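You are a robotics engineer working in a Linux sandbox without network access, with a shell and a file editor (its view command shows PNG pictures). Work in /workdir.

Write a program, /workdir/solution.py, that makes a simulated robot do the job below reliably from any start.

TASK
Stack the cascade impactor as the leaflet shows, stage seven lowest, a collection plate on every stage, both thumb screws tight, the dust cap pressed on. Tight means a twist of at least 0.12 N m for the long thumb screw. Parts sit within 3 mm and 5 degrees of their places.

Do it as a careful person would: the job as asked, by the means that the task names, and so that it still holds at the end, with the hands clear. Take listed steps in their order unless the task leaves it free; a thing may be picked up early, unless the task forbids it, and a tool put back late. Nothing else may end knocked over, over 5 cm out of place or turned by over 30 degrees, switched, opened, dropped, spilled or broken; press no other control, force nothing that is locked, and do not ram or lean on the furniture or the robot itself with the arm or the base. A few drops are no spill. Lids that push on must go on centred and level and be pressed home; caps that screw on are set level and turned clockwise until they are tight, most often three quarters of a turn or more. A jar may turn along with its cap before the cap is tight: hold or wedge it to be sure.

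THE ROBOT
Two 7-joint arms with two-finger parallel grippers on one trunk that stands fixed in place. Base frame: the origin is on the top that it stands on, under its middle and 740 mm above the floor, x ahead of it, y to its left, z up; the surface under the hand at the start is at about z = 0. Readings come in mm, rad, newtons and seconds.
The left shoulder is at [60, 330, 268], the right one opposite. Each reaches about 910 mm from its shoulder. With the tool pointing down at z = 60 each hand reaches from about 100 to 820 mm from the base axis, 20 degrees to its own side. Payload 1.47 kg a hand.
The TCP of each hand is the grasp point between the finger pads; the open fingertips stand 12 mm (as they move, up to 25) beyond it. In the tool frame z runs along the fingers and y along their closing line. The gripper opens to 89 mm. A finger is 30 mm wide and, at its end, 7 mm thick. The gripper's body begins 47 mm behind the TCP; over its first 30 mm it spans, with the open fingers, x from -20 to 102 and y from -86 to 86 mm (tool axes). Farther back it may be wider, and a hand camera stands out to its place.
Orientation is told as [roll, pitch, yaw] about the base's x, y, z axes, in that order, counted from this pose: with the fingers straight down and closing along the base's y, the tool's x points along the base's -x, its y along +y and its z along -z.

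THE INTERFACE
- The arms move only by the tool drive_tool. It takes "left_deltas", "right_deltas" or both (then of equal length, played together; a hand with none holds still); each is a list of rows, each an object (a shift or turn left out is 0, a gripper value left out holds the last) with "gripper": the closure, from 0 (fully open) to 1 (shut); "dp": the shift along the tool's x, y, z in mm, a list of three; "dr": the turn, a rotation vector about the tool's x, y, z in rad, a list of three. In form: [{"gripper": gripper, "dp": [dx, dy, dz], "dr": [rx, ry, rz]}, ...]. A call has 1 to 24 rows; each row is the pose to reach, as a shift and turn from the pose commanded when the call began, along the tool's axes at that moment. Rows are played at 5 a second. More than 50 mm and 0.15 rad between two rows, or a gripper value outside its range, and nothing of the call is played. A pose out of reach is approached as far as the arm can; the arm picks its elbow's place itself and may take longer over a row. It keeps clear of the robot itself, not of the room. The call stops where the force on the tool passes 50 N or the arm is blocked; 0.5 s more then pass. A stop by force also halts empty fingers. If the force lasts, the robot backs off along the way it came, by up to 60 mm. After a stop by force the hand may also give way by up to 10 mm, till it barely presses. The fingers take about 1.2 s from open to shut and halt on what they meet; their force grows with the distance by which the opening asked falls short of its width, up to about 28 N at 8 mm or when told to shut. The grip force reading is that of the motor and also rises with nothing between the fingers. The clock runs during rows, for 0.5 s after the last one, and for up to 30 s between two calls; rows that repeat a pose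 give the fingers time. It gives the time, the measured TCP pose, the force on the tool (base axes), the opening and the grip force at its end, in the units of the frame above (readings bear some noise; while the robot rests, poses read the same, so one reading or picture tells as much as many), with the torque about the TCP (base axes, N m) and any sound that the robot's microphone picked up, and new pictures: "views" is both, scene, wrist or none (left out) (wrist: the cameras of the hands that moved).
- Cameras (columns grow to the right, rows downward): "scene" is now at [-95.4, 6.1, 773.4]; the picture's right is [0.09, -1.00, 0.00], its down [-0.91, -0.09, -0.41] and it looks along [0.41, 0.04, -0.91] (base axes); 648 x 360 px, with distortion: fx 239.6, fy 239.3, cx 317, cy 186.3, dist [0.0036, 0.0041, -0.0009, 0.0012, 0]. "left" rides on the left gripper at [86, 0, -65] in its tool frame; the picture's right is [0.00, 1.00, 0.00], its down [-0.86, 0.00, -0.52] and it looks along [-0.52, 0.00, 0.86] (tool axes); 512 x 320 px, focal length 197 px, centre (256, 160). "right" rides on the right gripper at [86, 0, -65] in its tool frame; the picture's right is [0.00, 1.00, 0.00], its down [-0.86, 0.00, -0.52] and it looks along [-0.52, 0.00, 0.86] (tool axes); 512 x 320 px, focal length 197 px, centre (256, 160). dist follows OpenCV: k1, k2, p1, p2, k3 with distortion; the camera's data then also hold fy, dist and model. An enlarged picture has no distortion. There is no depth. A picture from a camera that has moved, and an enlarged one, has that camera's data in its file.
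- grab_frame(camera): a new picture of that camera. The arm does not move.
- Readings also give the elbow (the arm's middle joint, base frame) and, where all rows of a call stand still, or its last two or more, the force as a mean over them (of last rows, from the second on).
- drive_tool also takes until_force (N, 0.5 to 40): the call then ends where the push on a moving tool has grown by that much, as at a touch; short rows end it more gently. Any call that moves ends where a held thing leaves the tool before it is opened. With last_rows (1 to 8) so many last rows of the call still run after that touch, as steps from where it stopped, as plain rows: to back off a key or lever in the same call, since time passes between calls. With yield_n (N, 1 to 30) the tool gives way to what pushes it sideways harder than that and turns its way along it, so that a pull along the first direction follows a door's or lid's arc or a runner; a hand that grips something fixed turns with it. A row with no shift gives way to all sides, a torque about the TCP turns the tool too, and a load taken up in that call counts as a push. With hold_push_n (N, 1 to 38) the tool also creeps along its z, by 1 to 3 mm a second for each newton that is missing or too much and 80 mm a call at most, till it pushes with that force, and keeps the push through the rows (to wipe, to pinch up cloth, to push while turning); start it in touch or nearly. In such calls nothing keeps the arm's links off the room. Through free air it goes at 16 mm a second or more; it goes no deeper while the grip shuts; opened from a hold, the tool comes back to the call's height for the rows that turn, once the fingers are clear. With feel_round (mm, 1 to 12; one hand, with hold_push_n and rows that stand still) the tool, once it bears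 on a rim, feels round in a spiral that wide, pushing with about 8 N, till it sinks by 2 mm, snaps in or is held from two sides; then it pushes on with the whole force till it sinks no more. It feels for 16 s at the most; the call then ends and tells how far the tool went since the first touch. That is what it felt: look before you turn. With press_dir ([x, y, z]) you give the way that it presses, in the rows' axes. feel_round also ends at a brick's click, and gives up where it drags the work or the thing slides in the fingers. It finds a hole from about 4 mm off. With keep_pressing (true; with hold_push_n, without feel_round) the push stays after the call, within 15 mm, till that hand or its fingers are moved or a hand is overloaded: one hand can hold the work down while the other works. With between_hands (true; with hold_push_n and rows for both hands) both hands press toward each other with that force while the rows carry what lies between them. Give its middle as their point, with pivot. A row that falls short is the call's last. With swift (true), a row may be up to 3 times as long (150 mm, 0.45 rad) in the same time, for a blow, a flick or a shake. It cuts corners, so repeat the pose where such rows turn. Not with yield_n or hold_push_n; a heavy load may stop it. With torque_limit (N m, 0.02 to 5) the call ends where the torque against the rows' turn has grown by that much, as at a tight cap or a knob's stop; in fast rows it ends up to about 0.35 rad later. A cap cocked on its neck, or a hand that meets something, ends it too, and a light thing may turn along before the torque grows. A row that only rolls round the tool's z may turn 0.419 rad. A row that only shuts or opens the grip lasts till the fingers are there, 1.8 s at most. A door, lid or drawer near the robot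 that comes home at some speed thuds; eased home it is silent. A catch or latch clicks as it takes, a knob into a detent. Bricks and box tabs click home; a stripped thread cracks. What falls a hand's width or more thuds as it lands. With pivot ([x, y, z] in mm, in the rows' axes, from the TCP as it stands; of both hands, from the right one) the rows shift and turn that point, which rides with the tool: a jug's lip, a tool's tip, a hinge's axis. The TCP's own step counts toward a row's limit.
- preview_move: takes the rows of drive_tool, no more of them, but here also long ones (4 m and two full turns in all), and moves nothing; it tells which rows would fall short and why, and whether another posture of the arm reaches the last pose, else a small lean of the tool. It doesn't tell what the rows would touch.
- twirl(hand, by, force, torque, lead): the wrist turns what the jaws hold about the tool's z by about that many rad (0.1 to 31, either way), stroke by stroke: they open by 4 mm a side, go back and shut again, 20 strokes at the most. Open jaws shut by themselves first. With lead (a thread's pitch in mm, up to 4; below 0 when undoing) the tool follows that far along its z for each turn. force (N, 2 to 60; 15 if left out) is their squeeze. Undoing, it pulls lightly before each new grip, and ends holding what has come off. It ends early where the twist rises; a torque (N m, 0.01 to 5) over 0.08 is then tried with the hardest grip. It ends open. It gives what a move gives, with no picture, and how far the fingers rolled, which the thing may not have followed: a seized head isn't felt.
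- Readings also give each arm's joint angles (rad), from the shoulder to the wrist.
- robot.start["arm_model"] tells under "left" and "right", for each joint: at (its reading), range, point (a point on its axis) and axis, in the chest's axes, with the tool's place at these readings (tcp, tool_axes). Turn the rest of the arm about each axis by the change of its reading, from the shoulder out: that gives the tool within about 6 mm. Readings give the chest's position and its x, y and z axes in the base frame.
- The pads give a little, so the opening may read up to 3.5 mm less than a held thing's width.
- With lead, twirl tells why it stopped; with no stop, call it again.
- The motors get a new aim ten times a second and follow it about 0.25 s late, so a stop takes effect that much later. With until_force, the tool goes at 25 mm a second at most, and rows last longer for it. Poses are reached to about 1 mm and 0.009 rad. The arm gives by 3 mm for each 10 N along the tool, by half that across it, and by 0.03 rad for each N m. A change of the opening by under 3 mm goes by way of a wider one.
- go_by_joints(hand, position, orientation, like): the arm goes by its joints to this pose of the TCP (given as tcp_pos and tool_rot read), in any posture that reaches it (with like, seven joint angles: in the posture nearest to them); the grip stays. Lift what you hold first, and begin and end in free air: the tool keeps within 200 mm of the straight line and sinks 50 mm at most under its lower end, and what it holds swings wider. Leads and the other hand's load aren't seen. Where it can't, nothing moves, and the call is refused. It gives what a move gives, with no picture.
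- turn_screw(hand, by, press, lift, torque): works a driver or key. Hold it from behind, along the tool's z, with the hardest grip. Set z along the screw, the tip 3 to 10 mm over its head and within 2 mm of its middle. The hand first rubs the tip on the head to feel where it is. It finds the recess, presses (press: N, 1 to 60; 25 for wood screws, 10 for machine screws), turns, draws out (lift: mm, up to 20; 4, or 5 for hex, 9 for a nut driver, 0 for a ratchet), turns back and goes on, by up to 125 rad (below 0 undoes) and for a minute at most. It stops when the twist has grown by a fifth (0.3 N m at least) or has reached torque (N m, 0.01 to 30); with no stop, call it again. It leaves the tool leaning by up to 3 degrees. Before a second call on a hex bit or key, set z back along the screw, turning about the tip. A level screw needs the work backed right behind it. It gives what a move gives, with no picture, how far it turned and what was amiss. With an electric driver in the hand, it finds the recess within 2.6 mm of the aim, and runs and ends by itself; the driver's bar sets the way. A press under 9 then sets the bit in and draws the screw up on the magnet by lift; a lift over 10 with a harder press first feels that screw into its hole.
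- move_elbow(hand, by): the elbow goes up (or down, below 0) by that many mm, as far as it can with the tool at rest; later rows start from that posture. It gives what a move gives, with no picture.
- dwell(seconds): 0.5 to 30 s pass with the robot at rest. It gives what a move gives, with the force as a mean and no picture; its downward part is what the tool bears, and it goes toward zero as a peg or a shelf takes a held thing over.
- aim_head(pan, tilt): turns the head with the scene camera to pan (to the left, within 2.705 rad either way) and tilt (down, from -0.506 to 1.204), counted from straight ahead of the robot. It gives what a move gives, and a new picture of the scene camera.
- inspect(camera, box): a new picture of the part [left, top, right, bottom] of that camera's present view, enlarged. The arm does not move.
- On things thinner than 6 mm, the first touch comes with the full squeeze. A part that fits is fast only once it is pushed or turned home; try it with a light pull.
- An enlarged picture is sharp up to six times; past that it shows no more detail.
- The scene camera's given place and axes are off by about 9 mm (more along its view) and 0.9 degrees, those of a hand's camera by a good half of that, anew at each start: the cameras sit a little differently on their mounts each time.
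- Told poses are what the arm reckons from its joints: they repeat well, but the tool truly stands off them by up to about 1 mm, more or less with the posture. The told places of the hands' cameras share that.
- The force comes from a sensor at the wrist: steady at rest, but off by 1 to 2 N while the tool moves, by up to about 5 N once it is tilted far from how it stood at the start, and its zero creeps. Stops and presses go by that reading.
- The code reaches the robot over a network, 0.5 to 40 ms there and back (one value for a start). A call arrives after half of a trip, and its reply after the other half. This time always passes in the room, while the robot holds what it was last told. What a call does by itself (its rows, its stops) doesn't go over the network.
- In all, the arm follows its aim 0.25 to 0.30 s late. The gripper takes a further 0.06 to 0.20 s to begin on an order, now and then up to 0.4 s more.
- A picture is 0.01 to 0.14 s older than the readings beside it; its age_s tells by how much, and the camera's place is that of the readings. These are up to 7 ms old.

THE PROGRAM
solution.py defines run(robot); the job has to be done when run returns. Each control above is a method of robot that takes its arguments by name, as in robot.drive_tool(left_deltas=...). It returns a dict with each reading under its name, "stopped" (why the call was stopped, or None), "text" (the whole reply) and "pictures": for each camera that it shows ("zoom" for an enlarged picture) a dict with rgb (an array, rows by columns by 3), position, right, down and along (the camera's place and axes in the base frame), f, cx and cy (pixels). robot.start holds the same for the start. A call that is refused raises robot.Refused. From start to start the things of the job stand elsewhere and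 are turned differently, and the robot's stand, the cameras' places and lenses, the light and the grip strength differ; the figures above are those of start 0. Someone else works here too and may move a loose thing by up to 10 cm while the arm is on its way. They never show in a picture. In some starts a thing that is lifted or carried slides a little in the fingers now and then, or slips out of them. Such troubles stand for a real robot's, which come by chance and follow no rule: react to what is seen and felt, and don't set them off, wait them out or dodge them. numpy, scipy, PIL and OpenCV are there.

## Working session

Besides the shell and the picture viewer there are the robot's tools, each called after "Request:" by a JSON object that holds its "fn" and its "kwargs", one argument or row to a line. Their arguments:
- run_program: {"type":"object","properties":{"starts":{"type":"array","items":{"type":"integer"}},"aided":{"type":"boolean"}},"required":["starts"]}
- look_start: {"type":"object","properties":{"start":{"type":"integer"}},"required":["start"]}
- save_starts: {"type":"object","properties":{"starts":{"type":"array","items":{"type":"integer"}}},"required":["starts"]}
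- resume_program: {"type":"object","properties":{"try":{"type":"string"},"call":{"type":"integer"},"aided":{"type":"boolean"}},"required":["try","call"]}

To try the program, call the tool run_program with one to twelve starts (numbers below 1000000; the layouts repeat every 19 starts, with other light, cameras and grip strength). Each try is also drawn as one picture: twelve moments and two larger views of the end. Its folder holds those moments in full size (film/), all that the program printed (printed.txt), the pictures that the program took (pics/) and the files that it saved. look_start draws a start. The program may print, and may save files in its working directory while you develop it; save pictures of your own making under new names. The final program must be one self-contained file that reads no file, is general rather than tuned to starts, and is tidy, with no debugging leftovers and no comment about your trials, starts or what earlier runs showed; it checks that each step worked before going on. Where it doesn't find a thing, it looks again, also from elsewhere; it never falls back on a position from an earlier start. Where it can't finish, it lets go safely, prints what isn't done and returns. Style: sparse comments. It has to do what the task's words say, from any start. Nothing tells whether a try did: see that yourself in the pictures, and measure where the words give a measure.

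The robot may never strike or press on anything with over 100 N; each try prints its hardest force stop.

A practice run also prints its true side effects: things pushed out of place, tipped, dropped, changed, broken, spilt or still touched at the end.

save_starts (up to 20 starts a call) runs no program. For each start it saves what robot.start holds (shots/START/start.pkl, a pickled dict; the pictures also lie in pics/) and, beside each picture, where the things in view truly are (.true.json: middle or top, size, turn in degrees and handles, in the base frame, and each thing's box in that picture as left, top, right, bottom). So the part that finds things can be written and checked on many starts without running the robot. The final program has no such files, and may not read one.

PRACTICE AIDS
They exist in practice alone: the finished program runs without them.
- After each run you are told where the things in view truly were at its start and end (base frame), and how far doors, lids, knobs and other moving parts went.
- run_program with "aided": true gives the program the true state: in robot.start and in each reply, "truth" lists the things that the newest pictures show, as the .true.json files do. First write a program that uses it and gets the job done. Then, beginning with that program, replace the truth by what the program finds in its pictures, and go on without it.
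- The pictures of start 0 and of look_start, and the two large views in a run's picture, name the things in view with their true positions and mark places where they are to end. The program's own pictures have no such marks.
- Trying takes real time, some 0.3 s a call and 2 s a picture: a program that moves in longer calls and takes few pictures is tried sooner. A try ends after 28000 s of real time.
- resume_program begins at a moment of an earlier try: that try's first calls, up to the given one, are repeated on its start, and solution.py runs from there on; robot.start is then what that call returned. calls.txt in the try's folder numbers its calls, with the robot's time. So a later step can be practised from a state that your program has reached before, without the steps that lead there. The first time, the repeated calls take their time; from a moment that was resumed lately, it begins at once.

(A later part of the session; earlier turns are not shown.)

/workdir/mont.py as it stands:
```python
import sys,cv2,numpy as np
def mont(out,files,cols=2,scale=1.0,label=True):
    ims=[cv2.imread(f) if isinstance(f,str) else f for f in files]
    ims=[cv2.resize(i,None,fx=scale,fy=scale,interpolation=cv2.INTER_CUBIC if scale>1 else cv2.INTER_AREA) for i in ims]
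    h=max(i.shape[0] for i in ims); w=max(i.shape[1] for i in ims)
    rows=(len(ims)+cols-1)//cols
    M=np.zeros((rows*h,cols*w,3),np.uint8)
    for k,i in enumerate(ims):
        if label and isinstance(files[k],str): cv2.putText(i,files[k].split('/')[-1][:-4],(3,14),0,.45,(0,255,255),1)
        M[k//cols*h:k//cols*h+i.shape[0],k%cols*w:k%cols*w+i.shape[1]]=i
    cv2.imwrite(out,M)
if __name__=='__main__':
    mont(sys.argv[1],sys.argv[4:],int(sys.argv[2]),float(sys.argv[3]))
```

```bash
cd /workdir && cat src/d_arm.py src/e_bench.py
```

```text
# ---------------------------------------------------------------- driving an arm

class Arm:
    def __init__(self, robot, hand, readings):
        self.robot, self.hand, self.readings = robot, hand, readings
        self.aim = self.pose
        self.opening = FULL_OPENING
        self.mount = np.zeros(6)
        self.calibrated = False
        self.camera_offsets = []
        self.lens = View.of(readings['pictures'][hand])
        self.load = None

    @property
    def pose(self):
        axes = Rotation.from_euler('xyz', self.read('tool_rot')).as_matrix() @ DOWN
        return self.read('tcp_pos'), axes

    @property
    def joints(self):
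        return self.read('joint angles')

    def read(self, name):
        return np.array(self.readings[f'{self.hand}_{name}'], float)

    def call(self, control, **arguments):
        try:
            reply = getattr(self.robot, control)(**arguments)
        except self.robot.Refused as refusal:
            raise Blocked(f'{control} refused: {refusal}')
        self.readings.update(reply)
        return reply

    def spheres(self):
        if self.load is None:
            return hand_spheres(self.opening)
        return np.vstack([hand_spheres(self.load.thing.kind.width), self.load.spheres()])

    def jump(self, q):
        """A straight joint move, cut into pieces over which the tool's way is nearly straight."""
        start = self.joints
        way = tool_pose(self.hand, np.linspace(start, q, 9))[0]
        if norm(way - np.linspace(way[0], way[-1], 9)).max() > 130 or abs(q[6] - start[6]) > 4.5:
            self.jump((start + q) / 2)
            return self.jump(q)
        tcp, axes = tool_pose(self.hand, q)
        reply = self.call('go_by_joints', hand=self.hand, position=tcp.tolist(), like=q.tolist(),
                          orientation=Rotation.from_matrix(axes @ DOWN).as_euler('xyz').tolist())
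        self.aim = tcp, axes
        if reply['stopped'] or norm(self.pose[0] - tcp) > 8:
            self.aim = self.pose
            raise Trouble(f"the {self.hand} arm was stopped: {reply['stopped']}")

    def rows(self, tcp, axes, step):
        origin, frame = self.aim
        shift, twist = (tcp - origin) @ frame, rotvec(frame.T @ axes)
        count = int(max(norm(shift) / step, norm(twist) / 0.14)) + 1
        return [{'dp': (shift * k / count).tolist(), 'dr': (twist * k / count).tolist()} for k in range(1, count + 1)]

    def reaches(self, tcp, axes):
        text = self.call('preview_move', **{f'{self.hand}_deltas': self.rows(tcp, axes, 40)[-24:]})['text']
        return 'fall short' not in text

    def drive(self, rows, **options):
        origin, frame = self.aim
        reply = self.call('drive_tool', **{f'{self.hand}_deltas': rows}, **options)
        shift, twist = frame @ rows[-1].get('dp', np.zeros(3)), np.array(rows[-1].get('dr', np.zeros(3)))
        self.aim = origin + shift, frame @ spin(twist)
        if {'hold_push_n', 'yield_n'} & set(options) or 'out of reach' in reply['text']:
            self.aim = self.pose
        elif reply['stopped']:
            share = (self.pose[0] - origin) @ shift / max(shift @ shift, 1e-6)
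            self.aim = origin + shift * share, frame @ spin(twist * share)
        return reply

    def move(self, tcp, axes=None, step=30, **options):
        """A straight move of the tool; tells whether it got there."""
        axes = self.aim[1] if axes is None else axes
        while True:
            rows = self.rows(tcp, axes, step)
            reply = self.drive(rows[:24], **options)
            if reply['stopped'] or 'out of reach' in reply['text']:
                return False
            if len(rows) <= 24:
                return True

    def shift(self, by, **options):
        return self.move(self.aim[0] + by, **options)

    def grip(self, opening):
        if opening != self.opening:
            self.opening = opening
            self.drive([{'gripper': float(np.clip(1 - opening / FULL_OPENING, 0, 1))}] * 2)
        return float(self.read('grip_width'))

    def settle(self, point, goal, tolerance=0.3, level=False):
        """Corrects the aim until a point of the tool frame stands over the goal, or at it."""
        for attempt in range(10):
            tcp, axes = self.pose
            error = (goal - tcp - axes @ point) * [1, 1, level]
            if norm(error) < tolerance + 0.03 * attempt or norm(error) > 5:
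                break
            self.shift(0.7 * error)

    def height_over(self, goal):
        tcp, axes = self.pose
        return (tcp + axes @ self.load.at - goal)[2]

    def mounted(self, view, mount=None):
        mount = self.mount if mount is None else mount
        return View(view.position + view.axes @ mount[:3], view.axes @ spin(mount[3:]), view.f, view.centre, view.rgb)

    def camera(self, tcp, axes):
        """The view that the hand's camera would have from a pose."""
        lens = self.lens
        return self.mounted(View(tcp + axes @ CAMERA_PLACE, axes @ CAMERA_AXES, lens.f, lens.centre, lens.rgb))

    def picture(self, box=None):
        if box is None:
            told = View.of(self.call('grab_frame', camera=self.hand)['pictures'][self.hand])
        else:
            told = View.of(self.call('inspect', camera=self.hand, box=box)['pictures']['zoom'])
        axes = told.axes @ CAMERA_AXES.T
        self.camera_offsets.append(told.position - axes @ CAMERA_PLACE - self.pose[0])
        told.position = told.position - np.median(self.camera_offsets, 0)
        view = self.mounted(told)
        view.told, view.tool = told, (told.position - axes @ CAMERA_PLACE, axes)
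        return view

    def close_up(self, points, margin=10.0):
        camera = self.camera(*self.pose)
        uv = camera.pixels(np.reshape(points, (-1, 1, 3)) + margin * grid([-1, 1], [-1, 1], [0])).reshape(-1, 2)
        size = camera.size * np.clip((np.ptp(uv, axis=0) / camera.size).max(), 1 / 6, 1)
        corner = np.clip((uv.min(0) + uv.max(0) - size) / 2, 0, camera.size - size)
        return self.picture(np.r_[corner, corner + size].round().astype(int).tolist())


class Load:
    """A part in the fingers, by its foot and axes in the tool frame."""

    def __init__(self, thing, tool, at, axes):
        self.thing, self.at, self.axes = thing, (at - tool[0]) @ tool[1], tool[1].T @ axes

    def spheres(self):
        body = self.thing.kind.spheres()
        return np.c_[self.at + body[:, :3] @ self.axes.T, body[:, 3]]

    def tool_pose(self, at, yaw):
        """Where the tool has to be for the part to stand level at a place."""
        axes = turn(2, yaw) @ self.axes.T
        return at - axes @ self.at, axes


# ---------------------------------------------------------------- the bench: what stands where, and ways through it

PARKED = np.array([0, -0.45, 0, 1.3, 0, 2.29, 0])
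HEAD_TILT = 1.2
HOVER = 115.0
PARTS = (['base', 'filter', 'cone', 'yoke', 'cap', 'screw', 'screw'] + ['plate'] * len(STAGE_ORDER)
         + [f'{colour} stage' for colour in STAGE_ORDER])


def hand_fits(tool, tcp, axes, heights, blocks, margin=1.0):
    hand = tcp + tool[:, :3] @ axes.T + heights[:, None, None] * UP
    return (block_distance(hand, blocks) - tool[:, 3]).min() > margin


class Way:
    """How an arm works at a tool pose: its postures from there up, and where the other arm parks."""

    def __init__(self, arm, cost, tcp, axes, tool, postures):
        self.arm, self.cost, self.tcp, self.axes, self.tool, self.postures = arm, cost, tcp, axes, tool, postures
        self.park = None


class Bench:
    def __init__(self, robot):
        self.readings = dict(robot.start)
        self.arms = [Arm(robot, hand, self.readings) for hand in SIDE]
        self.call = self.arms[0].call
        self.things, self.fixtures, self.screw_stand, self.stack = [], [], [], []
        self.cells = self.unseen = None
        self.failed_ways = []
        self.on_table = [np.zeros(3)]

    def other(self, arm):
        return self.arms[arm is self.arms[0]]

    def named(self, name):
        return [thing for thing in self.things if thing.name == name]

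    def blocks(self, without=None):
        loose = [b for thing in self.things + self.stack if thing is not without for b in thing.blocks()]
        return MAST_FOOT + ARM_FEET + self.fixtures + self.screw_stand + loose

    def body(self, arm, q=None):
        centres, radii = arm_spheres(arm.hand, arm.joints if q is None else q, arm.spheres())
        return np.c_[centres[0], radii]

    def space(self, arm):
        return Space(arm.hand, arm.spheres(), self.blocks(), np.vstack([self.body(self.other(arm)), MAST]))

    def go(self, arm, q):
        if np.abs(q - arm.joints).max() > 0.02:
            for step in self.space(arm).route(arm.joints, q):
                arm.jump(step)

    def parks(self, arm):
        """Folded postures that are clear of the room, the nearest first."""
        q = PARKED + np.arange(-2.8, 2.81, 0.2)[:, None] * np.eye(7)[0]
        q = q[Space(arm.hand, arm.spheres(), self.blocks(), MAST).clearance(q) > 25]
        return q[np.argsort(np.abs(q[:, 0] - arm.joints[0]))]

    def finds_room(self, way):
        """Chooses the other arm's posture for a way."""
        centres, radii = arm_spheres(way.arm.hand, way.postures, way.tool)
        centres, radii = centres.reshape(-1, 3), np.tile(radii, len(centres))
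        other = self.other(way.arm)
        parks = self.parks(other)
        bodies, sizes = arm_spheres(other.hand, parks, other.spheres())
        room = np.minimum(sphere_gap(bodies[:, COLUMN:], sizes[COLUMN:], centres, radii), 140)
        way.park = parks[np.argmax(room > 0.9 * room.max() - 3)]
        return room.max() > 10

    def plan(self, arms, poses, tool, lift=HOVER, without=None, raised=0.0):
        """The best way to one of the poses (tcp, axes, cost), straight down from above, or None."""
        blocks, ways = self.blocks(without), []
        heights = np.linspace(raised, lift, 4)
        for arm in arms:
            fixed = np.vstack([self.body(self.other(arm))[:COLUMN], MAST])
            space = Space(arm.hand, tool, blocks, fixed)
            for tcp, axes, cost in poses:
                if not hand_fits(tool, tcp, axes, np.linspace(raised, lift, 6), blocks):
                    continue
                q = postures(arm.hand, tcp + lift * UP, axes)
                q = q[np.argsort(awkwardness(q))[::2]]
                track = q[:, None]
                for height in heights[-2::-1] if lift else []:
                    if len(track):
                        q, reached = follow(arm.hand, track[:, 0], tcp + height * UP, axes)
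                        track = np.concatenate([q[:, None], track], 1)[reached]
                if len(track):
                    gaps = space.clearance(track.reshape(-1, 7)).reshape(len(track), -1).min(1)
                    costs = cost + (awkwardness(track[:, 0]) + awkwardness(track[:, -1])) / 2
                    for failed in self.failed_ways:
                        if failed.arm is arm and apart(failed.tcp, tcp) < 30:
                            costs += 2 * np.exp(-norm(track[:, -1] - failed.postures[-1]) ** 2) + 0.2
                    costs = np.where(gaps > 1, costs + 10 / (np.clip(gaps, 1, 30) + 2), np.inf)
                    ways += [Way(arm, costs[k], tcp, axes, tool, track[k]) for k in np.argsort(costs)[:7:3]
                             if costs[k] < np.inf]
        return next((way for way in sorted(ways, key=lambda w: w.cost)[:40] if self.finds_room(way)), None)

    def approach(self, way):
        """Brings the arm to the top of a way; tells whether that could be done."""
        arm, other = way.arm, self.other(way.arm)
        for by_way_of_park in (False, True):
            try:
                if by_way_of_park:
                    self.go(arm, self.parks(arm)[0])
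                self.go(other, way.park)
                self.go(arm, way.postures[-1])
                return True
            except Blocked as why:
                DEBUG('BLOCKED', why, arm.hand, way.tcp, way.postures[-1], way.cost, 'from', arm.joints, 'other', other.joints)
        self.failed_ways.append(way)
        return False

    # looking

    def in_sight(self, view, points, spheres):
        rays, centres = points - view.position, spheres[:, :3] - view.position
        along = np.maximum(unit(rays) @ centres.T, 0)
        outside = norm(centres) > spheres[:, 3] + 20
        hidden = ((norm(centres) ** 2 - along ** 2 < spheres[:, 3] ** 2) & (along < norm(rays)[:, None]) & outside)
        heights = np.maximum(np.array([0, 30, 55, 100, 160, 230])[:, None], points[:, 2])
        steps = points + rays * ((heights - points[:, 2]) / np.minimum(rays[:, 2], -1))[..., None]
        walls = self.fixtures + MAST_FOOT
        return view.frames(points) & ~hidden.any(1) & (block_distance(steps, walls).min(0) > -5)

    def covered(self, view, cells, spheres, zoom=1):
        """The places at which a view would show a part whole and large enough."""
        good = legible(view, cells, zoom)
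        for corner in 24 * grid([-1, 1], [-1, 1], [0.3]):
            good[good] = self.in_sight(view, cells[good] + corner, spheres)
        return good

    def robot_spheres(self):
        stack = [np.r_[thing.at + 9 * UP, 30] for thing in self.stack if thing.kind in (STAGE, CONE, YOKE)]
        return np.vstack([self.body(arm) for arm in self.arms] + [MAST] + stack)

    def scan(self, view, rough):
        """Brings the map up to date with what a view shows."""
        spheres = self.robot_spheres()
        self.unseen[self.covered(view, self.cells, spheres)] *= 0.03
        self.things = [thing for thing in self.things if rough or thing.kind in (BASE, SCREW)
                       or not self.covered(view, thing.at[None], spheres)[0] or not bare(view, thing.at, 30)]
        for found in detect(view, lambda points: self.in_sight(view, points, spheres), 20 if rough else 5)[::-1]:
            found.rough = rough
            self.note(found)

    def note(self, found):
        if self.stack and (found.kind is BASE or apart(found.at, self.stack[0].at) < 45):
            return
        rivals = [thing for thing in self.things if overlap(thing, found)
                  or found.resembles(thing) and apart(thing.at, found.at) < 36]
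        if not all(found.outranks(thing) for thing in rivals):
            return
        if found.kind in (PLATE, FILTER):
            found.filter_votes += 0.9 * sum(thing.filter_votes for thing in rivals)
            found.kind = FILTER if found.filter_votes > 0 and not self.stack else PLATE
        found.relayed = any(thing.relayed for thing in rivals)
        self.things = [thing for thing in self.things if thing not in rivals] + [found]
        if found.kind not in (PLATE, FILTER):
            for stale in self.named(found.name)[::-1][self.lacking(found.name):]:
                self.things.remove(stale)
        screws = [thing.at * [1, 1, 0] for thing in self.named('screw')]
        if len(screws) == 2 and abs(apart(*screws) - 70) < 15:
            self.screw_stand = [block(np.mean(screws, 0), STAND_FLOOR, 3, (60, 35), bearing(screws[1] - screws[0]))]
            self.screw_stand += [block(at, STAND_HEIGHT, 12) for at in screws]

    def lacking(self, name):
        """How many parts of this name should still be on the table."""
        used = self.stack + [arm.load.thing for arm in self.arms if arm.load]
        return PARTS.count(name) - sum(thing.name == name for thing in used)

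    def mosaic(self, whole, zoom, take):
        """One large view, pieced together from enlarged pictures."""
        view = View(whole.position, whole.axes, whole.f * zoom, (whole.centre + 0.5) * zoom - 0.5,
                    cv2.resize(whole.rgb, None, fx=zoom, fy=zoom, interpolation=cv2.INTER_CUBIC))
        size = whole.size / zoom * 1.06
        for corner in grid(*np.linspace(0, whole.size - size, zoom).T):
            tile = take(np.r_[corner, corner + size].astype(int).tolist())
            scale = view.f / tile.f
            warp = np.c_[np.eye(2) * scale, view.centre - (tile.centre - 3) * scale]
            sharp = cv2.warpAffine(tile.rgb[3:-3, 3:-3], warp, tuple(view.size.tolist()), borderValue=[np.nan] * 3)
            inside = ~np.isnan(sharp)
            view.rgb[inside] = sharp[inside] * view.rgb[inside].mean() / sharp[inside].mean()
        return view

    def survey(self):
        for arm in self.arms:
            azimuth = bearing(arm.pose[0] - shoulder(arm.hand)) * joint_signs(arm.hand)[0]
            arm.jump(np.array([azimuth, -0.6, 0, 1.9, 0, 1.84, arm.joints[6]]))
            arm.jump(PARKED + azimuth * np.eye(7)[0])
        for pan in (0.0, 0.5, -0.5):
            view = View.of(self.call('aim_head', pan=pan, tilt=HEAD_TILT)['pictures']['scene'])
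            sharp = self.mosaic(view, 3, lambda box: View.of(
                self.call('inspect', camera='scene', box=box)['pictures']['zoom']))
            view.rgb = cv2.resize(sharp.rgb, tuple(view.size.tolist()), interpolation=cv2.INTER_AREA)
            leaflet = find_leaflet(view)
            if leaflet:
                break
        else:
            raise Trouble('the leaflet and the wall behind it are not in sight')
        wall, facing = find_wall(view, *leaflet)
        self.fixtures = leaflet_blocks(*leaflet) + [block(wall + 500 * heading(facing), 2000, 0, (500, 2000), facing)]
        cells = grid(np.arange(-330, 880, 30.0), np.arange(-930, 931, 30.0), [0.0])
        in_reach = np.min([apart(cells, shoulder(hand)) for hand in SIDE], 0) < 800
        on_table = ((wall - cells) @ heading(facing) < TABLE_DEPTH) & (block_distance(cells, self.blocks()) > 10)
        self.cells = cells[in_reach & on_table]
        self.unseen = np.ones(len(self.cells))
        self.scan(sharp, True)
        for _ in range(8):
            if all(len(self.named(name)) >= PARTS.count(name) for name in PARTS):
                break
            self.look_elsewhere()
        self.on_table += [thing.at for thing in self.things] + [leaflet[0]]

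    def look_elsewhere(self):
        """Looks with a hand's camera from where it shows the most of what is least known."""
        places = np.array([thing.at for thing in self.things] + [np.zeros(3)])
        weights = self.unseen * (np.exp(-apart(self.cells[:, None], places).min(1) / 90) + 0.01)
        likely = np.argsort(-weights)[:160]
        outlooks = []
        for arm in self.arms:
            fixed = np.vstack([self.body(a)[:COLUMN] for a in self.arms] + [MAST])
            tool = arm.spheres()
            for azimuth, radius, twist in grid(np.arange(-2.8, 2.9, 0.4), [240, 370, 500], [-1.5, 0, 1.5]):
                tcp = shoulder(arm.hand) * [1, 1, 0] + radius * heading(azimuth) + 330 * UP
                axes = down(azimuth + np.pi + twist)
                spheres = np.vstack([fixed, np.c_[tcp + tool[:, :3] @ axes.T, tool[:, 3]]])
                shown = likely[self.covered(arm.camera(tcp, axes), self.cells[likely], spheres, 2)]
                outlooks.append((weights[shown].sum(), arm, tcp, axes, shown))
        for _, arm, tcp, axes, shown in sorted(outlooks, key=lambda outlook: -outlook[0]):
            way = self.plan([arm], [(tcp, axes, 0)], arm.spheres(), 0)
            if way and way.cost < 1.2 and self.approach(way):
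                self.unseen[shown] *= 0.5
                return self.scan(self.mosaic(arm.picture(), 2, arm.picture), not arm.calibrated)
```

```bash
cd /workdir && cat src/f_handling.py src/g_job.py dev/hooks.py dev/first.py
```

```text
# ---------------------------------------------------------------- taking parts up and setting them down

YAWS = np.arange(24) * np.pi / 12
LEANS = ([0.0], [-0.2, 0.25], [-0.4, 0.5, 0.75])
FINGER_GAP = 11.0


def grasp_pose(kind, at, axes):
    """The TCP for a grasp; leaning fingers take the part near their lower corner."""
    dip = axes[2, 0]
    contact = np.array([-np.clip(40 * dip, -8, 8), 0, fingertip(kind.width)])
    return at + (kind.bite + 5 * abs(dip)) * UP - axes @ contact


def grasp_poses(thing, leans):
    yaws = thing.yaw + np.array([0, np.pi]) if thing.kind is YOKE else YAWS
    turned = [(down(yaw, lean), abs(lean)) for yaw in yaws for lean in leans]
    return [(grasp_pose(thing.kind, thing.at, axes), axes, cost) for axes, cost in turned]


def ideal_load(kind):
    return Load(Thing(kind, np.zeros(3)), (grasp_pose(kind, np.zeros(3), DOWN), DOWN), np.zeros(3), np.eye(3))


def yaw_of(axes):
    return bearing(axes[:, 1]) - np.pi / 2


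class Handling(Bench):
    def calibrate(self, arm):
        """Finds how the camera sits on the hand by looking at one part from several sides."""
        marks = [thing for thing in self.things if thing.kind in (STAGE, PLATE, FILTER, CONE, CAP)]
        for mark in sorted(marks, key=lambda t: abs(apart(t.at, shoulder(arm.hand)) - 380) - 200 * (t.kind is STAGE)):
            outward = bearing(mark.at - shoulder(arm.hand)) + np.pi
            tcp = mark.at + 150 * UP
            ways = [self.plan([arm], [(tcp, down(outward + twist), 0)], arm.spheres(), 90) for twist in (-1.7, 0, 1.7)]
            if all(way and way.cost < 1 for way in ways):
                break
        else:
            raise Trouble(f'nothing to calibrate the {arm.hand} camera on')
        top = mark.kind.height * UP
        sightings = []
        for way in ways:
            for q in way.postures[[-1, 0]] if self.approach(way) else []:
                self.go(arm, q)
                view = arm.close_up(mark.at + mark.kind.outline[:, 0], 26)
                seen = examine(view, mark.kind, mark.at, 26, 12)
                if seen:
                    at = view.fit(seen.kind.outline, seen.at, np.eye(3), 2, 6)[0]
                    sightings.append((view.told, (at + top - view.position) @ view.axes))
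                    mark.at[:2] = np.mean([told.position + told.axes @ point for told, point in sightings], 0)[:2]

        def misfit(x):
            rows = [x[:3] / 6, x[3:6] / 0.012, [(x[8] - top[2]) / 0.5]]
            for told, point in sightings:
                view = arm.mounted(told, x[:6])
                expected = (x[6:] - view.position) @ view.axes
                rows += [(expected[:2] / expected[2] * point[2] - point[:2]) / 0.12, [expected[2] - point[2]]]
            return np.concatenate(rows)

        fit = least_squares(misfit, np.r_[arm.mount, mark.at + top], loss='soft_l1', x_scale='jac')
        DEBUG('calib', arm.hand, mark.name, len(sightings), fit.x[:3], fit.x[3:6] * 1000, fit.x[6:], fit.fun[7:])
        if len(sightings) < 6 or np.abs(fit.fun[7:]).max() > 6:
            self.doubt(mark.at)
            raise Trouble(f'the {arm.hand} camera could not be calibrated')
        arm.mount, arm.calibrated = fit.x[:6], True

    def doubt(self, at):
        self.unseen = np.maximum(self.unseen, 20 * np.exp(-(apart(self.cells, at) / 110) ** 2))

    def find(self, name):
        for _ in range(7):
            if self.named(name):
                return self.named(name)
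            self.look_elsewhere()
        raise Trouble(f'the {name} is nowhere to be seen')

    def plan_grasp(self, thing, arms, leans):
        tool = hand_spheres(thing.kind.width + FINGER_GAP, thing.kind.width)
        return self.plan(arms, grasp_poses(thing, leans), tool, 80 if thing.kind is SCREW else HOVER, thing)

    def plan_release(self, arms, load, at, yaws, lift=HOVER):
        tool = hand_spheres(load.thing.kind.width + FINGER_GAP, load.thing.kind.width)
        return self.plan(arms, [(*load.tool_pose(at, yaw), 0) for yaw in yaws], tool, lift, raised=8)

    def choose(self, things, placers):
        """The part to take and the way to it: upright and by an arm that can also place it, where possible."""
        options = []
        for leans in LEANS:
            for thing in things:
                for arm in placers if thing.kind is SCREW else sorted(self.arms, key=lambda a: a not in placers):
                    way = self.plan_grasp(thing, [arm], leans)
                    if way:
                        options.append((way.cost + placers.get(arm, 0.7) + 0.7 * any(leans), thing, way))
                if options and min(option[0] for option in options) < 2:
                    break
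            else:
                continue
            break
        if not options:
            raise Blocked(f'no hand gets at the {things[0].name}')
        return min(options, key=lambda option: option[0])[1:]

    def pick(self, name, placers):
        """Takes a part up, and gives the arm that holds it."""
        for _ in range(9):
            base = self.find('base')[0]
            thing, way = self.choose(sorted(self.find(name), key=lambda t: (not t.relayed, apart(t.at, base.at))), placers)
            arm, kind, planned = way.arm, thing.kind, thing.at.copy()
            if not arm.calibrated:
                self.calibrate(arm)
                continue
            if not self.approach(way):
                continue
            arm.grip(max(kind.width + FINGER_GAP, 50))
            self.scan(arm.picture(), False)
            thing = min(self.named(name) or [thing], key=lambda t: apart(t.at, planned))
            if apart(thing.at, planned) > 25:
                continue
            slack = 22 if thing.rough else 8
            view = arm.close_up(thing.at + kind.outline[:, 0] @ turn(2, thing.yaw).T, slack + 4)
            seen = examine(view, kind, thing.at, slack, 4, thing.yaw)
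            DEBUG('seen', name, arm.hand, planned, seen and (seen.name, seen.at, round(seen.score, 2)), 'cost %.2f' % way.cost, way.postures[0])
            if not seen or not seen.resembles(thing):
                self.things = [t for t in self.things if t is not thing]
                self.doubt(planned)
                continue
            top = seen.at + kind.height * UP
            seen.at = view.on_plane(view.pixels(top), planned[2] + kind.height) - kind.height * UP
            self.note(seen)
            if seen.name == name and self.take(arm, seen, way):
                return arm
        raise Trouble(f'the {name} could not be taken up')

    def take(self, arm, thing, way):
        kind, axes = thing.kind, way.axes
        if kind is YOKE:
            axes = turn(2, wrap(thing.yaw - yaw_of(axes), np.pi)) @ axes
        tcp = grasp_pose(kind, thing.at, axes)
        above = np.r_[tcp[:2], arm.aim[0][2]]
        if not hand_fits(way.tool, tcp, axes, np.linspace(0, above[2] - tcp[2], 6), self.blocks(thing), -1):
            return False
        if not (arm.move(above, axes) and arm.reaches(tcp, axes)):
            self.failed_ways.append(way)
            return False
        arm.grip(kind.width + FINGER_GAP)
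        there = arm.move(tcp + 45 * UP, step=20) and arm.move(tcp, step=5, until_force=5)
        if there:
            arm.settle(np.zeros(3), tcp, 0.8, level=True)
        width = arm.grip(0) if there else 0
        DEBUG('grip', there, width, arm.read('finger_force'), arm.read('force'), arm.pose[0] - tcp)
        if not -4.5 < width - kind.width < 1.5:
            arm.grip(kind.width + FINGER_GAP)
            arm.move(above)
            self.failed_ways.append(way)
            return False
        self.things.remove(thing)
        arm.load = Load(thing, (tcp, axes), thing.at, turn(2, yaw_of(axes)))
        arm.move(above, step=12)
        return True

    def check_load(self, arm):
        """Measures how the part sits in the fingers."""
        load, kind = arm.load, arm.load.thing.kind
        if arm.read('grip_width') < kind.width - 6:
            raise Trouble(f'the {load.thing.name} has slipped out')
        tcp, axes = arm.pose
        view = arm.close_up(tcp + (load.at + kind.outline[:, 0] @ load.axes.T) @ axes.T, 7)
        tcp, axes = view.tool
        outline = kind.held_outline
        at, turned, score = view.fit(outline, tcp + axes @ load.at, axes @ load.axes, (8, 1.5), 6)
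        tipped = view.fit(outline, at, turned, (2, 0.5), 3, (0, 0.25, 0))
        DEBUG('load', load.at, (at - tcp) @ axes, round(score, 2), (tipped[0] - tcp) @ axes, rotvec(turned.T @ tipped[1])[1].round(3), round(tipped[2], 2))
        if tipped[2] > 1.1 * score and norm(rotvec(turned.T @ tipped[1])) > 0.025:
            at, turned, score = tipped
        if score < 0.12:
            raise Trouble(f'the {load.thing.name} sits badly in the fingers')
        arm.load = Load(load.thing, view.tool, at, turned)

    def lower(self, arm, goal, yaw, entry, force=5.0):
        """Lowers the load until it touches, and tells how far above the goal that is."""
        tcp, axes = arm.load.tool_pose(goal, yaw)
        if not (arm.move(np.r_[tcp[:2], arm.aim[0][2]], axes) and arm.move(tcp + (entry + 22) * UP, step=15)):
            raise Trouble(f'the way down with the {arm.load.thing.name} was cut short')
        if arm.move(tcp + entry * UP, step=4, until_force=force):
            arm.settle(arm.load.at, goal)
            arm.shift(-(entry + 4) * UP, step=0.8, until_force=force)
        return arm.height_over(goal)

    def let_go(self, arm, rise=HOVER):
        thing, arm.load = arm.load.thing, None
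        arm.grip(thing.kind.width + FINGER_GAP)
        arm.shift(rise * UP, step=15)
        return thing

    def free_spots(self, thing, arms):
        hull = cv2.convexHull(np.array(self.on_table)[:, :2].astype(np.float32))
        cells = grid(np.arange(100, 650, 12.0), np.arange(-650, 651, 12.0), [0.0])
        cells = cells[[cv2.pointPolygonTest(hull, tuple(cell[:2]), False) > 0 for cell in cells]]
        room = block_distance(cells - 20 * UP, self.blocks()) - thing.kind.length / 2
        strain = sum(np.maximum(np.abs(apart(cells, shoulder(arm.hand)) - 400) - 120, 0) for arm in arms)
        spots = []
        for k in np.argsort(strain / 4 - np.minimum(room, 45) + apart(cells, arms[0].pose[0]) / 50):
            if room[k] > 8 and all(apart(cells[k], spot) > 40 for spot in spots):
                spots.append(cells[k])
        return spots[:10]

    def set_aside(self, arm, takers):
        """Sets the load down on a free spot from which one of these arms can take it upright."""
        thing = arm.load.thing
        for spot in self.free_spots(thing, [arm, takers[0]]):
            way = self.plan_release([arm], arm.load, spot, YAWS)
            yaw = way and yaw_of(way.axes)
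            if not way or not self.plan_grasp(Thing(thing.kind, spot, yaw), takers, LEANS[0]):
                continue
            if not self.approach(way):
                continue
            self.scan(arm.picture(), False)
            if block_distance(spot - 20 * UP, self.blocks()) < thing.kind.length / 2 + 4:
                continue
            self.check_load(arm)
            gap = self.lower(arm, spot, yaw, 4)
            DEBUG('aside', spot, gap)
            if gap > 4:
                arm.shift(HOVER * UP)
                continue
            self.let_go(arm)
            thing.at, thing.yaw, thing.relayed = spot.copy(), yaw, True
            self.things.append(thing)
            return
        raise Blocked(f'no free spot for the {thing.name}')


# ---------------------------------------------------------------- the job

STEPS = (['filter'] + [name for colour in STAGE_ORDER for name in (f'{colour} stage', 'plate')]
         + ['cone', 'yoke', 'screw', 'screw', 'cap'])
TUBE_TOP = np.vstack([ring(8.9, -1.2), ring(8, 0), ring(5.4, 0)])


class Job(Handling):
    @property
    def base(self):
        return self.find('base')[0]

    def seat_height(self):
        return SEAT_HEIGHT + STAGE_PITCH * sum(thing.kind is STAGE for thing in self.stack)

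    def locate_seat(self, arm):
        """The middle of the shoulder on which the next stage rests."""
        base = self.base
        seat = base.at + self.seat_height() * UP
        slack = 22 if base.rough else 7
        view = arm.close_up(seat + ring(28, 0)[:, 0], slack + 3)
        at, _, score = view.fit(spigot(0), seat, np.eye(3), slack, 4)
        DEBUG('seat', at, round(score, 2))
        if score < 0.2:
            raise Trouble('the top of the stack is not where it was')
        self.shift_stack(at)
        return at

    def shift_stack(self, at):
        base = self.base
        by = (at - base.at) * [1, 1, 0]
        base.rough = False
        for thing in self.stack + [base]:
            thing.at = thing.at + by

    def fetch(self, name, kind, goal, yaws, lift=HOVER):
        """Brings a part over its place, handing it on by way of the table where one arm cannot do it."""
        ways = {arm: self.plan_release([arm], ideal_load(kind), goal(), yaws(), lift) for arm in self.arms}
        costs = {arm: way.cost for arm, way in ways.items() if way}
        if not costs:
            raise Blocked(f'no hand gets at the place of the {name}')
        placers = {arm: costs[arm] - min(costs.values()) for arm in sorted(costs, key=costs.get)}
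        for _ in range(3):
            arm = self.pick(name, placers)
            upright = abs(arm.load.axes[0, 2]) < 0.1 or kind is SCREW
            for _ in range(3 * upright):
                way = self.plan_release([arm], arm.load, goal(), yaws(), lift)
                if way and self.approach(way):
                    return arm, yaw_of(way.axes)
            self.set_aside(arm, list(placers))
        raise Trouble(f'the {name} could not be brought to its place')

    def stack_part(self, name):
        kind = {'filter': FILTER, 'plate': PLATE, 'cone': CONE}.get(name, STAGE)
        rest = LUG_HEIGHT * UP * (kind in (PLATE, FILTER))
        arm, yaw = self.fetch(name, kind, lambda: self.base.at + self.seat_height() * UP + rest, lambda: YAWS)
        self.check_load(arm)
        goal = self.locate_seat(arm) + rest
        gap = self.lower(arm, goal, yaw, 5 if rest.any() else 9)
        DEBUG('placed', name, 'gap', gap, arm.read('force'), arm.pose[0] + arm.pose[1] @ arm.load.at - goal)
        thing = self.let_go(arm)
        thing.at = goal
        self.stack.append(thing)
        arm.close_up(goal + ring(28, 0)[:, 0], 12)

    def step_aside(self, arm, distance):
        """Shifts the hand along the fingers' closing line, to the freer side, so as to see past the load."""
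        tcp, axes = arm.aim
        places = [tcp + side * distance * axes[:, 1] for side in (1, -1)]
        q, reached = follow(arm.hand, np.array([arm.joints] * 2), np.array(places), axes)
        room = np.where(reached, self.space(arm).clearance(q), -1)
        if room.max() < 5 or not arm.move(places[np.argmax(np.minimum(room, 40) - awkwardness(q))]):
            raise Trouble('no room to look past the load')

    def fit_yoke(self):
        cone = self.stack[-1]
        arm, yaw = self.fetch('yoke', YOKE, lambda: cone.at + CONE_SHOULDER * UP, lambda: self.base.yaw + YAWS[::12])
        self.step_aside(arm, 85)
        self.check_load(arm)
        base = self.base
        at, _, score = arm.close_up(cone.at + CONE.outline[:, 0]).fit(CONE.outline, cone.at, np.eye(3), 7, 4)
        self.shift_stack(at)
        outline = np.vstack([POSTS, rectangle(85, 45, 12)])
        view = arm.close_up(base.at + outline[:, 0] @ turn(2, base.yaw).T)
        foot, axes, base_score = view.fit(outline, base.at, turn(2, base.yaw), 2, 2, (0, 0, 0.1))
        DEBUG('cone', at, score, 'base', foot, base.yaw, yaw_of(axes), base_score)
        base.yaw = yaw_of(axes)
        goal = at + CONE_SHOULDER * UP
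        yaw += wrap(base.yaw - yaw, np.pi)
        gap = self.lower(arm, goal, yaw, 32)
        DEBUG('placed yoke gap', gap, arm.read('force'), arm.pose[0] + arm.pose[1] @ arm.load.at - goal)
        thing = self.let_go(arm)
        thing.at, thing.yaw = goal, yaw
        self.stack.append(thing)
        arm.close_up(goal + ring(75, 0)[:, 0], 12)
import pickle,time,traceback,sys
np.set_printoptions(precision=2,suppress=True,linewidth=400,legacy='1.25')
_log=open('debug.txt','w');_V=[];_S={'n':0,'truth':None}
def DEBUG(*a): print(_S['n'],*[round(float(x),2) if isinstance(x,(float,np.floating)) else x for x in a],file=_log,flush=True)
_call=Arm.call
def _c(self,control,**a):
    _S['n']+=1
    r=_call(self,control,**a)
    x=[l for l in r['text'].split('\n') if l and not l.startswith(('left_','right_','chest','head','time','truth')) and 'joints allow' not in l and 'f, cx and cy' not in l and 'every row is in reach' not in l]
    if x and control!='grab_frame': DEBUG('   *',control,self.hand,' | '.join(x)[:400])
    if r.get('truth') and control=='grab_frame': _S['truth']=r['truth']
    return r
Arm.call=_c
_pic=Arm.picture
def _p(self,box=None):
    v=_pic(self,box);f=sys._getframe(1)
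    if f.f_code.co_name=='close_up': f=f.f_back
    _V.append(dict(n=_S['n'],tag=f.f_code.co_name,hand=self.hand,position=v.position,axes=v.axes,f=v.f,centre=v.centre,tool=v.tool,offset=self.camera_offsets[-1],truth=_S['truth'] if box is None else None,
        load=self.load and (self.load.thing.name,self.load.at,self.load.axes),png=cv2.imencode('.png',v.rgb.astype(np.uint8))[1]))
    return v
Arm.picture=_p
def _save(j):
    pickle.dump(_V,open('views.pkl','wb'))
    print('cpu %.0f'%time.process_time())
_K={k.name:k for k in (BASE,STAGE,PLATE,FILTER,CONE,YOKE,SCREW,CAP)}
def _t(t): return {**t.__dict__,'kind':t.kind.name}
def _u(d):
    t=Thing(_K[d['kind']],d['at']);t.__dict__.update({**d,'kind':t.kind});return t
def _state(j):
    s=dict(things=[_t(t) for t in j.things],stack=[_t(t) for t in j.stack],rest={k:getattr(j,k) for k in('fixtures','screw_stand','cells','unseen','on_table')},
      arms=[dict(d={k:getattr(a,k) for k in('aim','opening','mount','calibrated','camera_offsets')},load=a.load and (_t(a.load.thing),a.load.at,a.load.axes)) for a in j.arms],
      readings={k:v for k,v in j.readings.items() if k not in('pictures','truth')},n=_S['n'])
    pickle.dump(s,open(f"state{_S['n']}.pkl",'wb'));DEBUG('STATE')
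def _restore(robot,s):
    pic=dict(position=np.zeros(3),right=[1.,0,0],down=[0,1.,0],along=[0,0,1.],f=197.0,cx=256,cy=160,rgb=np.zeros((320,512,3),np.uint8))
    robot.start.update({**s['readings'],**robot.start,'pictures':{'left':pic,'right':pic}})
    j=Job(robot);j.things=[_u(d) for d in s['things']];j.stack=[_u(d) for d in s['stack']];j.__dict__.update(s['rest']);_S['n']=s['n']
    for a,d in zip(j.arms,s['arms']):
        a.__dict__.update(d['d'])
        if d['load']: a.load=Load(_u(d['load'][0]),(np.zeros(3),np.eye(3)),*d['load'][1:])
    return j
def run(robot):
    j=Job(robot)
    try:
        j.survey()
        for name in STEPS[:16]: j.stack_part(name);_state(j)
        j.fit_yoke();_state(j)
        b=j.base;goal=b.at+60*heading(b.yaw)+64*UP
        arm,yaw=j.fetch('screw',SCREW,lambda:goal,lambda:YAWS,160);_state(j)
        tcp,axes=arm.pose
        arm.picture();arm.close_up(tcp+axes@arm.load.at,25);arm.close_up(tcp+axes@[0,0,15],15)
    except Exception: print(traceback.format_exc()[-700:])
    _save(j)
```

```bash
cd /workdir && ls runs | tail -30 && ls runs/014_start80 && cat vw.py lib.py && tail -40 runs/014_start80/debug.txt | cut -c1-260 && tail -30 runs/014_start80/calls.txt | cut -c1-200
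```

```text
006_start15
007_start15
008_start15
009_start38
009_start39
009_start40
009_start41
010_start57
011_start58
011_start59
011_start60
011_start61
011_start62
011_start63
011_start64
011_start65
011_start66
012_start67
012_start68
012_start69
012_start70
012_start71
012_start72
012_start73
012_start74
012_start75
013_start80
014_start78
014_start80
014_start82
calls.txt
debug.txt
film
film.png
pics
printed.txt
solution.py
state131.pkl
state167.pkl
state195.pkl
state217.pkl
state238.pkl
state263.pkl
state286.pkl
state307.pkl
state332.pkl
state354.pkl
state376.pkl
state407.pkl
state469.pkl
state491.pkl
state525.pkl
state61.pkl
state85.pkl
views.pkl
from lib import *
def load(run):
    V=pickle.load(open(glob.glob(f'runs/{run}/views.pkl')[0],'rb'))
    for d in V:
        d['view']=v=View(d['position'],d['axes'],d['f'],d['centre'],cv2.imdecode(d['png'],1));v.tool=d['tool']
    return V
def show(V,cols=4,scale=.7,out='tmp/m.png'):
    ims=[]
    for d in V:
        im=d['view'].rgb[...,::-1].astype(np.uint8).copy();cv2.putText(im,f"{d['n']} {d['tag']}",(3,18),0,.6,(0,255,255),1);ims.append(im)
    mont(out,ims,cols,scale)
if __name__=='__main__':
    V=load(sys.argv[1]);a=sys.argv[2:]
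    show([d for d in V if d['tag'] in a or str(d['n']) in a or any('-' in x and int(x.split('-')[0])<=d['n']<=int(x.split('-')[1]) for x in a)])
import glob,pickle,time,sys
for _f in sorted(glob.glob('/workdir/src/[a-z]_*.py')): exec(compile(open(_f).read(),_f,'exec'))
np.set_printoptions(precision=2,suppress=True,linewidth=150)
from mont import mont
404    * drive_tool left stopped in row 16 (left hand): the force on the tool changed by as much as was asked; the commanded pose now lies on the row's line, as far along as the tool got
404 placed red stage gap 0.78 [-0.2  0.8  0.7] [ 0.12 -0.66  0.78]
407 STATE
411 BLOCKED go_by_joints refused: it found no way there; nothing moved right [115.78 238.03  27.49] [ 0.92  0.51  0.66  1.73 -0.35  1.03  2.75] 2.19 from [ 0.95 -0.18 -0.07  1.67  0.12  1.61  1.38] other [ 1.35 -0.45  0.02  1.3   0.01  2.29 -0.02]
415 BLOCKED go_by_joints refused: it found no way there; nothing moved right [115.78 238.03  27.49] [ 0.92  0.51  0.66  1.73 -0.35  1.03  2.75] 2.19 from [0.87 0.17 0.35 1.23 0.06 1.59 2.34] other [ 1.35 -0.45  0.02  1.3   0.01  2.29 -0.02]
420 seen plate left [115.78 238.03   0.  ] ('plate', array([114.66, 235.65,   1.84]), 0.57) cost 1.76 [ 1.59 -0.64 -0.81  3.12 -0.56  1.01  0.37]
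425 grip True 39.2 28.1 [-0.4  0.4  0.2] [-0.23  0.31 -0.16]
430 load [10.12  0.   29.01] [11.42  0.31 27.34] 0.57 [11.46  0.31 27.29] 0.0 0.57
438    * drive_tool left stopped in row 8 (left hand): the force on the tool changed by as much as was asked; the commanded pose now lies on the row's line, as far along as the tool got
438 aside [136.  58.   0.] 0.77
445 seen plate right [136.  58.   0.] ('plate', array([136.03,  59.06,   0.47]), 0.65) cost 0.39 [ 1.24  0.17  0.13  2.52 -0.05  0.45  0.11]
450 grip True 39.2 27.8 [0.2 0.4 0.3] [0.32 0.32 0.41]
454 load [ 0.    0.   27.49] [-0.5   0.24 28.28] 0.57 [-0.5   0.24 28.28] -0.0 0.57
455 seat [259.31 166.18 158.54] 0.76
466    * drive_tool right stopped in row 11 (right hand): the force on the tool changed by as much as was asked; the commanded pose now lies on the row's line, as far along as the tool got
466 placed plate gap 1.19 [0.2 0.6 0.9] [ 0.21 -0.    1.19]
469 STATE
474 seen cone right [371.39  -4.75   0.  ] ('cone', array([370.04,  -6.64,  -0.21]), 0.6) cost 0.32 [ 0.98  0.31 -0.16  2.32  0.1   0.52 -0.31]
479 grip True 55.9 27.0 [0.  0.7 0.2] [-0.4   0.03  0.39]
483 load [ 0.    0.   25.11] [-0.05  0.27 26.14] 0.26 [ 0.    0.27 26.2 ] 0.0 0.26
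484 seat [258.95 165.86 158.58] 0.52
488    * drive_tool right stopped in row 16 (right hand): the force on the tool changed by as much as was asked; the commanded pose now lies on the row's line, as far along as the tool got
488 placed cone gap 0.78 [0.5 0.4 0.8] [-0.05  0.31  0.78]
491 STATE
497 seen yoke right [348.84 118.43   0.  ] ('yoke', array([348.77, 117.52,  -1.21]), 0.79) cost 1.15 [ 1.04  0.51 -0.04  1.98  0.03  0.65  0.19]
503 grip True 32.1 27.7 [-0.1  0.6  2.4] [-0.13 -0.09  0.15]
509 load [ 0.    0.   27.05] [-0.54  0.26 28.8 ] 0.57 [-0.6   0.27 28.92] -0.0 0.57
511 cone [259.24 166.31 159.58] 0.66 base [257.98 165.    -1.63] 0.89 0.87 0.5
522 placed yoke gap -1.27 [-0.1 -0.7  3.1] [ 0.32  0.43 -1.27]
525 STATE
531 seen screw left [  52.84 -209.03    8.  ] ('screw', array([  44.37, -200.62,    4.  ]), 0.43) cost 0.74 [ 1.46  0.28  0.14  1.84 -0.04  1.02 -0.74]
533    * preview_move left left hand would fall short: row 1, 2 (row 1: the arm would meet the other arm; short by 4.0 mm and 0.0 rad; no clear posture reaches the last pose from here; it does with the tool turned by [-0.192, -0.192, 0.0] rad about the base ax
537 seen screw left [  43.01 -202.32    8.  ] None cost 0.86 [ 1.78  0.26 -0.2   1.87  0.06  1.02  1.04]
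546 seen screw left [  42.43 -202.89    8.  ] None cost 0.87 [ 1.79  0.26 -0.2   1.87  0.06  1.02  1.04]
551 seen screw left [ -22.66 -182.33    8.  ] None cost 0.35 [ 1.34  0.23  0.42  1.93 -0.11  1.   -0.02]
556 seen screw left [  43.27 -202.58    8.  ] None cost 0.87 [ 1.78  0.26 -0.19  1.87  0.06  1.02  1.04]
561 seen screw left [ -22.37 -182.79    8.  ] None cost 0.35 [ 1.33  0.23  0.43  1.93 -0.11  1.   -0.02]
566 seen screw left [  42.98 -202.99    8.  ] None cost 0.88 [ 1.78  0.26 -0.19  1.87  0.06  1.02  1.04]
577 seen screw left [  42.9  -202.78    8.  ] None cost 0.87 [ 1.78  0.26 -0.19  1.87  0.06  1.02  1.04]
582 seen screw left [ -22.29 -182.62    8.  ] None cost 0.35 [ 1.33  0.23  0.43  1.93 -0.11  1.   -0.02]
545 734.5 s go_by_joints
546 736.5 s go_by_joints
547 736.5 s grab_frame
548 739.2 s inspect
549 740.9 s go_by_joints
550 742.9 s go_by_joints
551 743.9 s go_by_joints
552 743.9 s grab_frame
553 745.4 s inspect
554 747.1 s go_by_joints
555 748.0 s go_by_joints
556 750.0 s go_by_joints
557 750.0 s grab_frame
558 752.6 s inspect
559 753.7 s go_by_joints
560 755.6 s go_by_joints
561 755.6 s grab_frame
562 755.7 s inspect
563 755.7 s inspect
564 755.7 s inspect
565 755.8 s inspect
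566 759.9 s go_by_joints
567 761.8 s go_by_joints
568 761.8 s grab_frame
569 764.6 s inspect
570 766.3 s go_by_joints
571 768.4 s go_by_joints
572 769.3 s go_by_joints
573 769.3 s grab_frame
574 770.6 s inspect
```

View /workdir/start0/pics/000_scene.png

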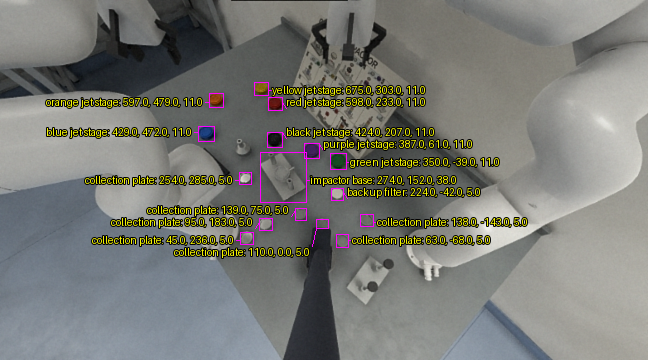

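```bash
cd /workdir && OMP_NUM_THREADS=1 python3 vw.py '014_start80' 509-537 && python3 -c "
from PIL import Image; print(Image.open('/workdir/tmp/m.png').size)"
```

```text
(1432, 448)
```

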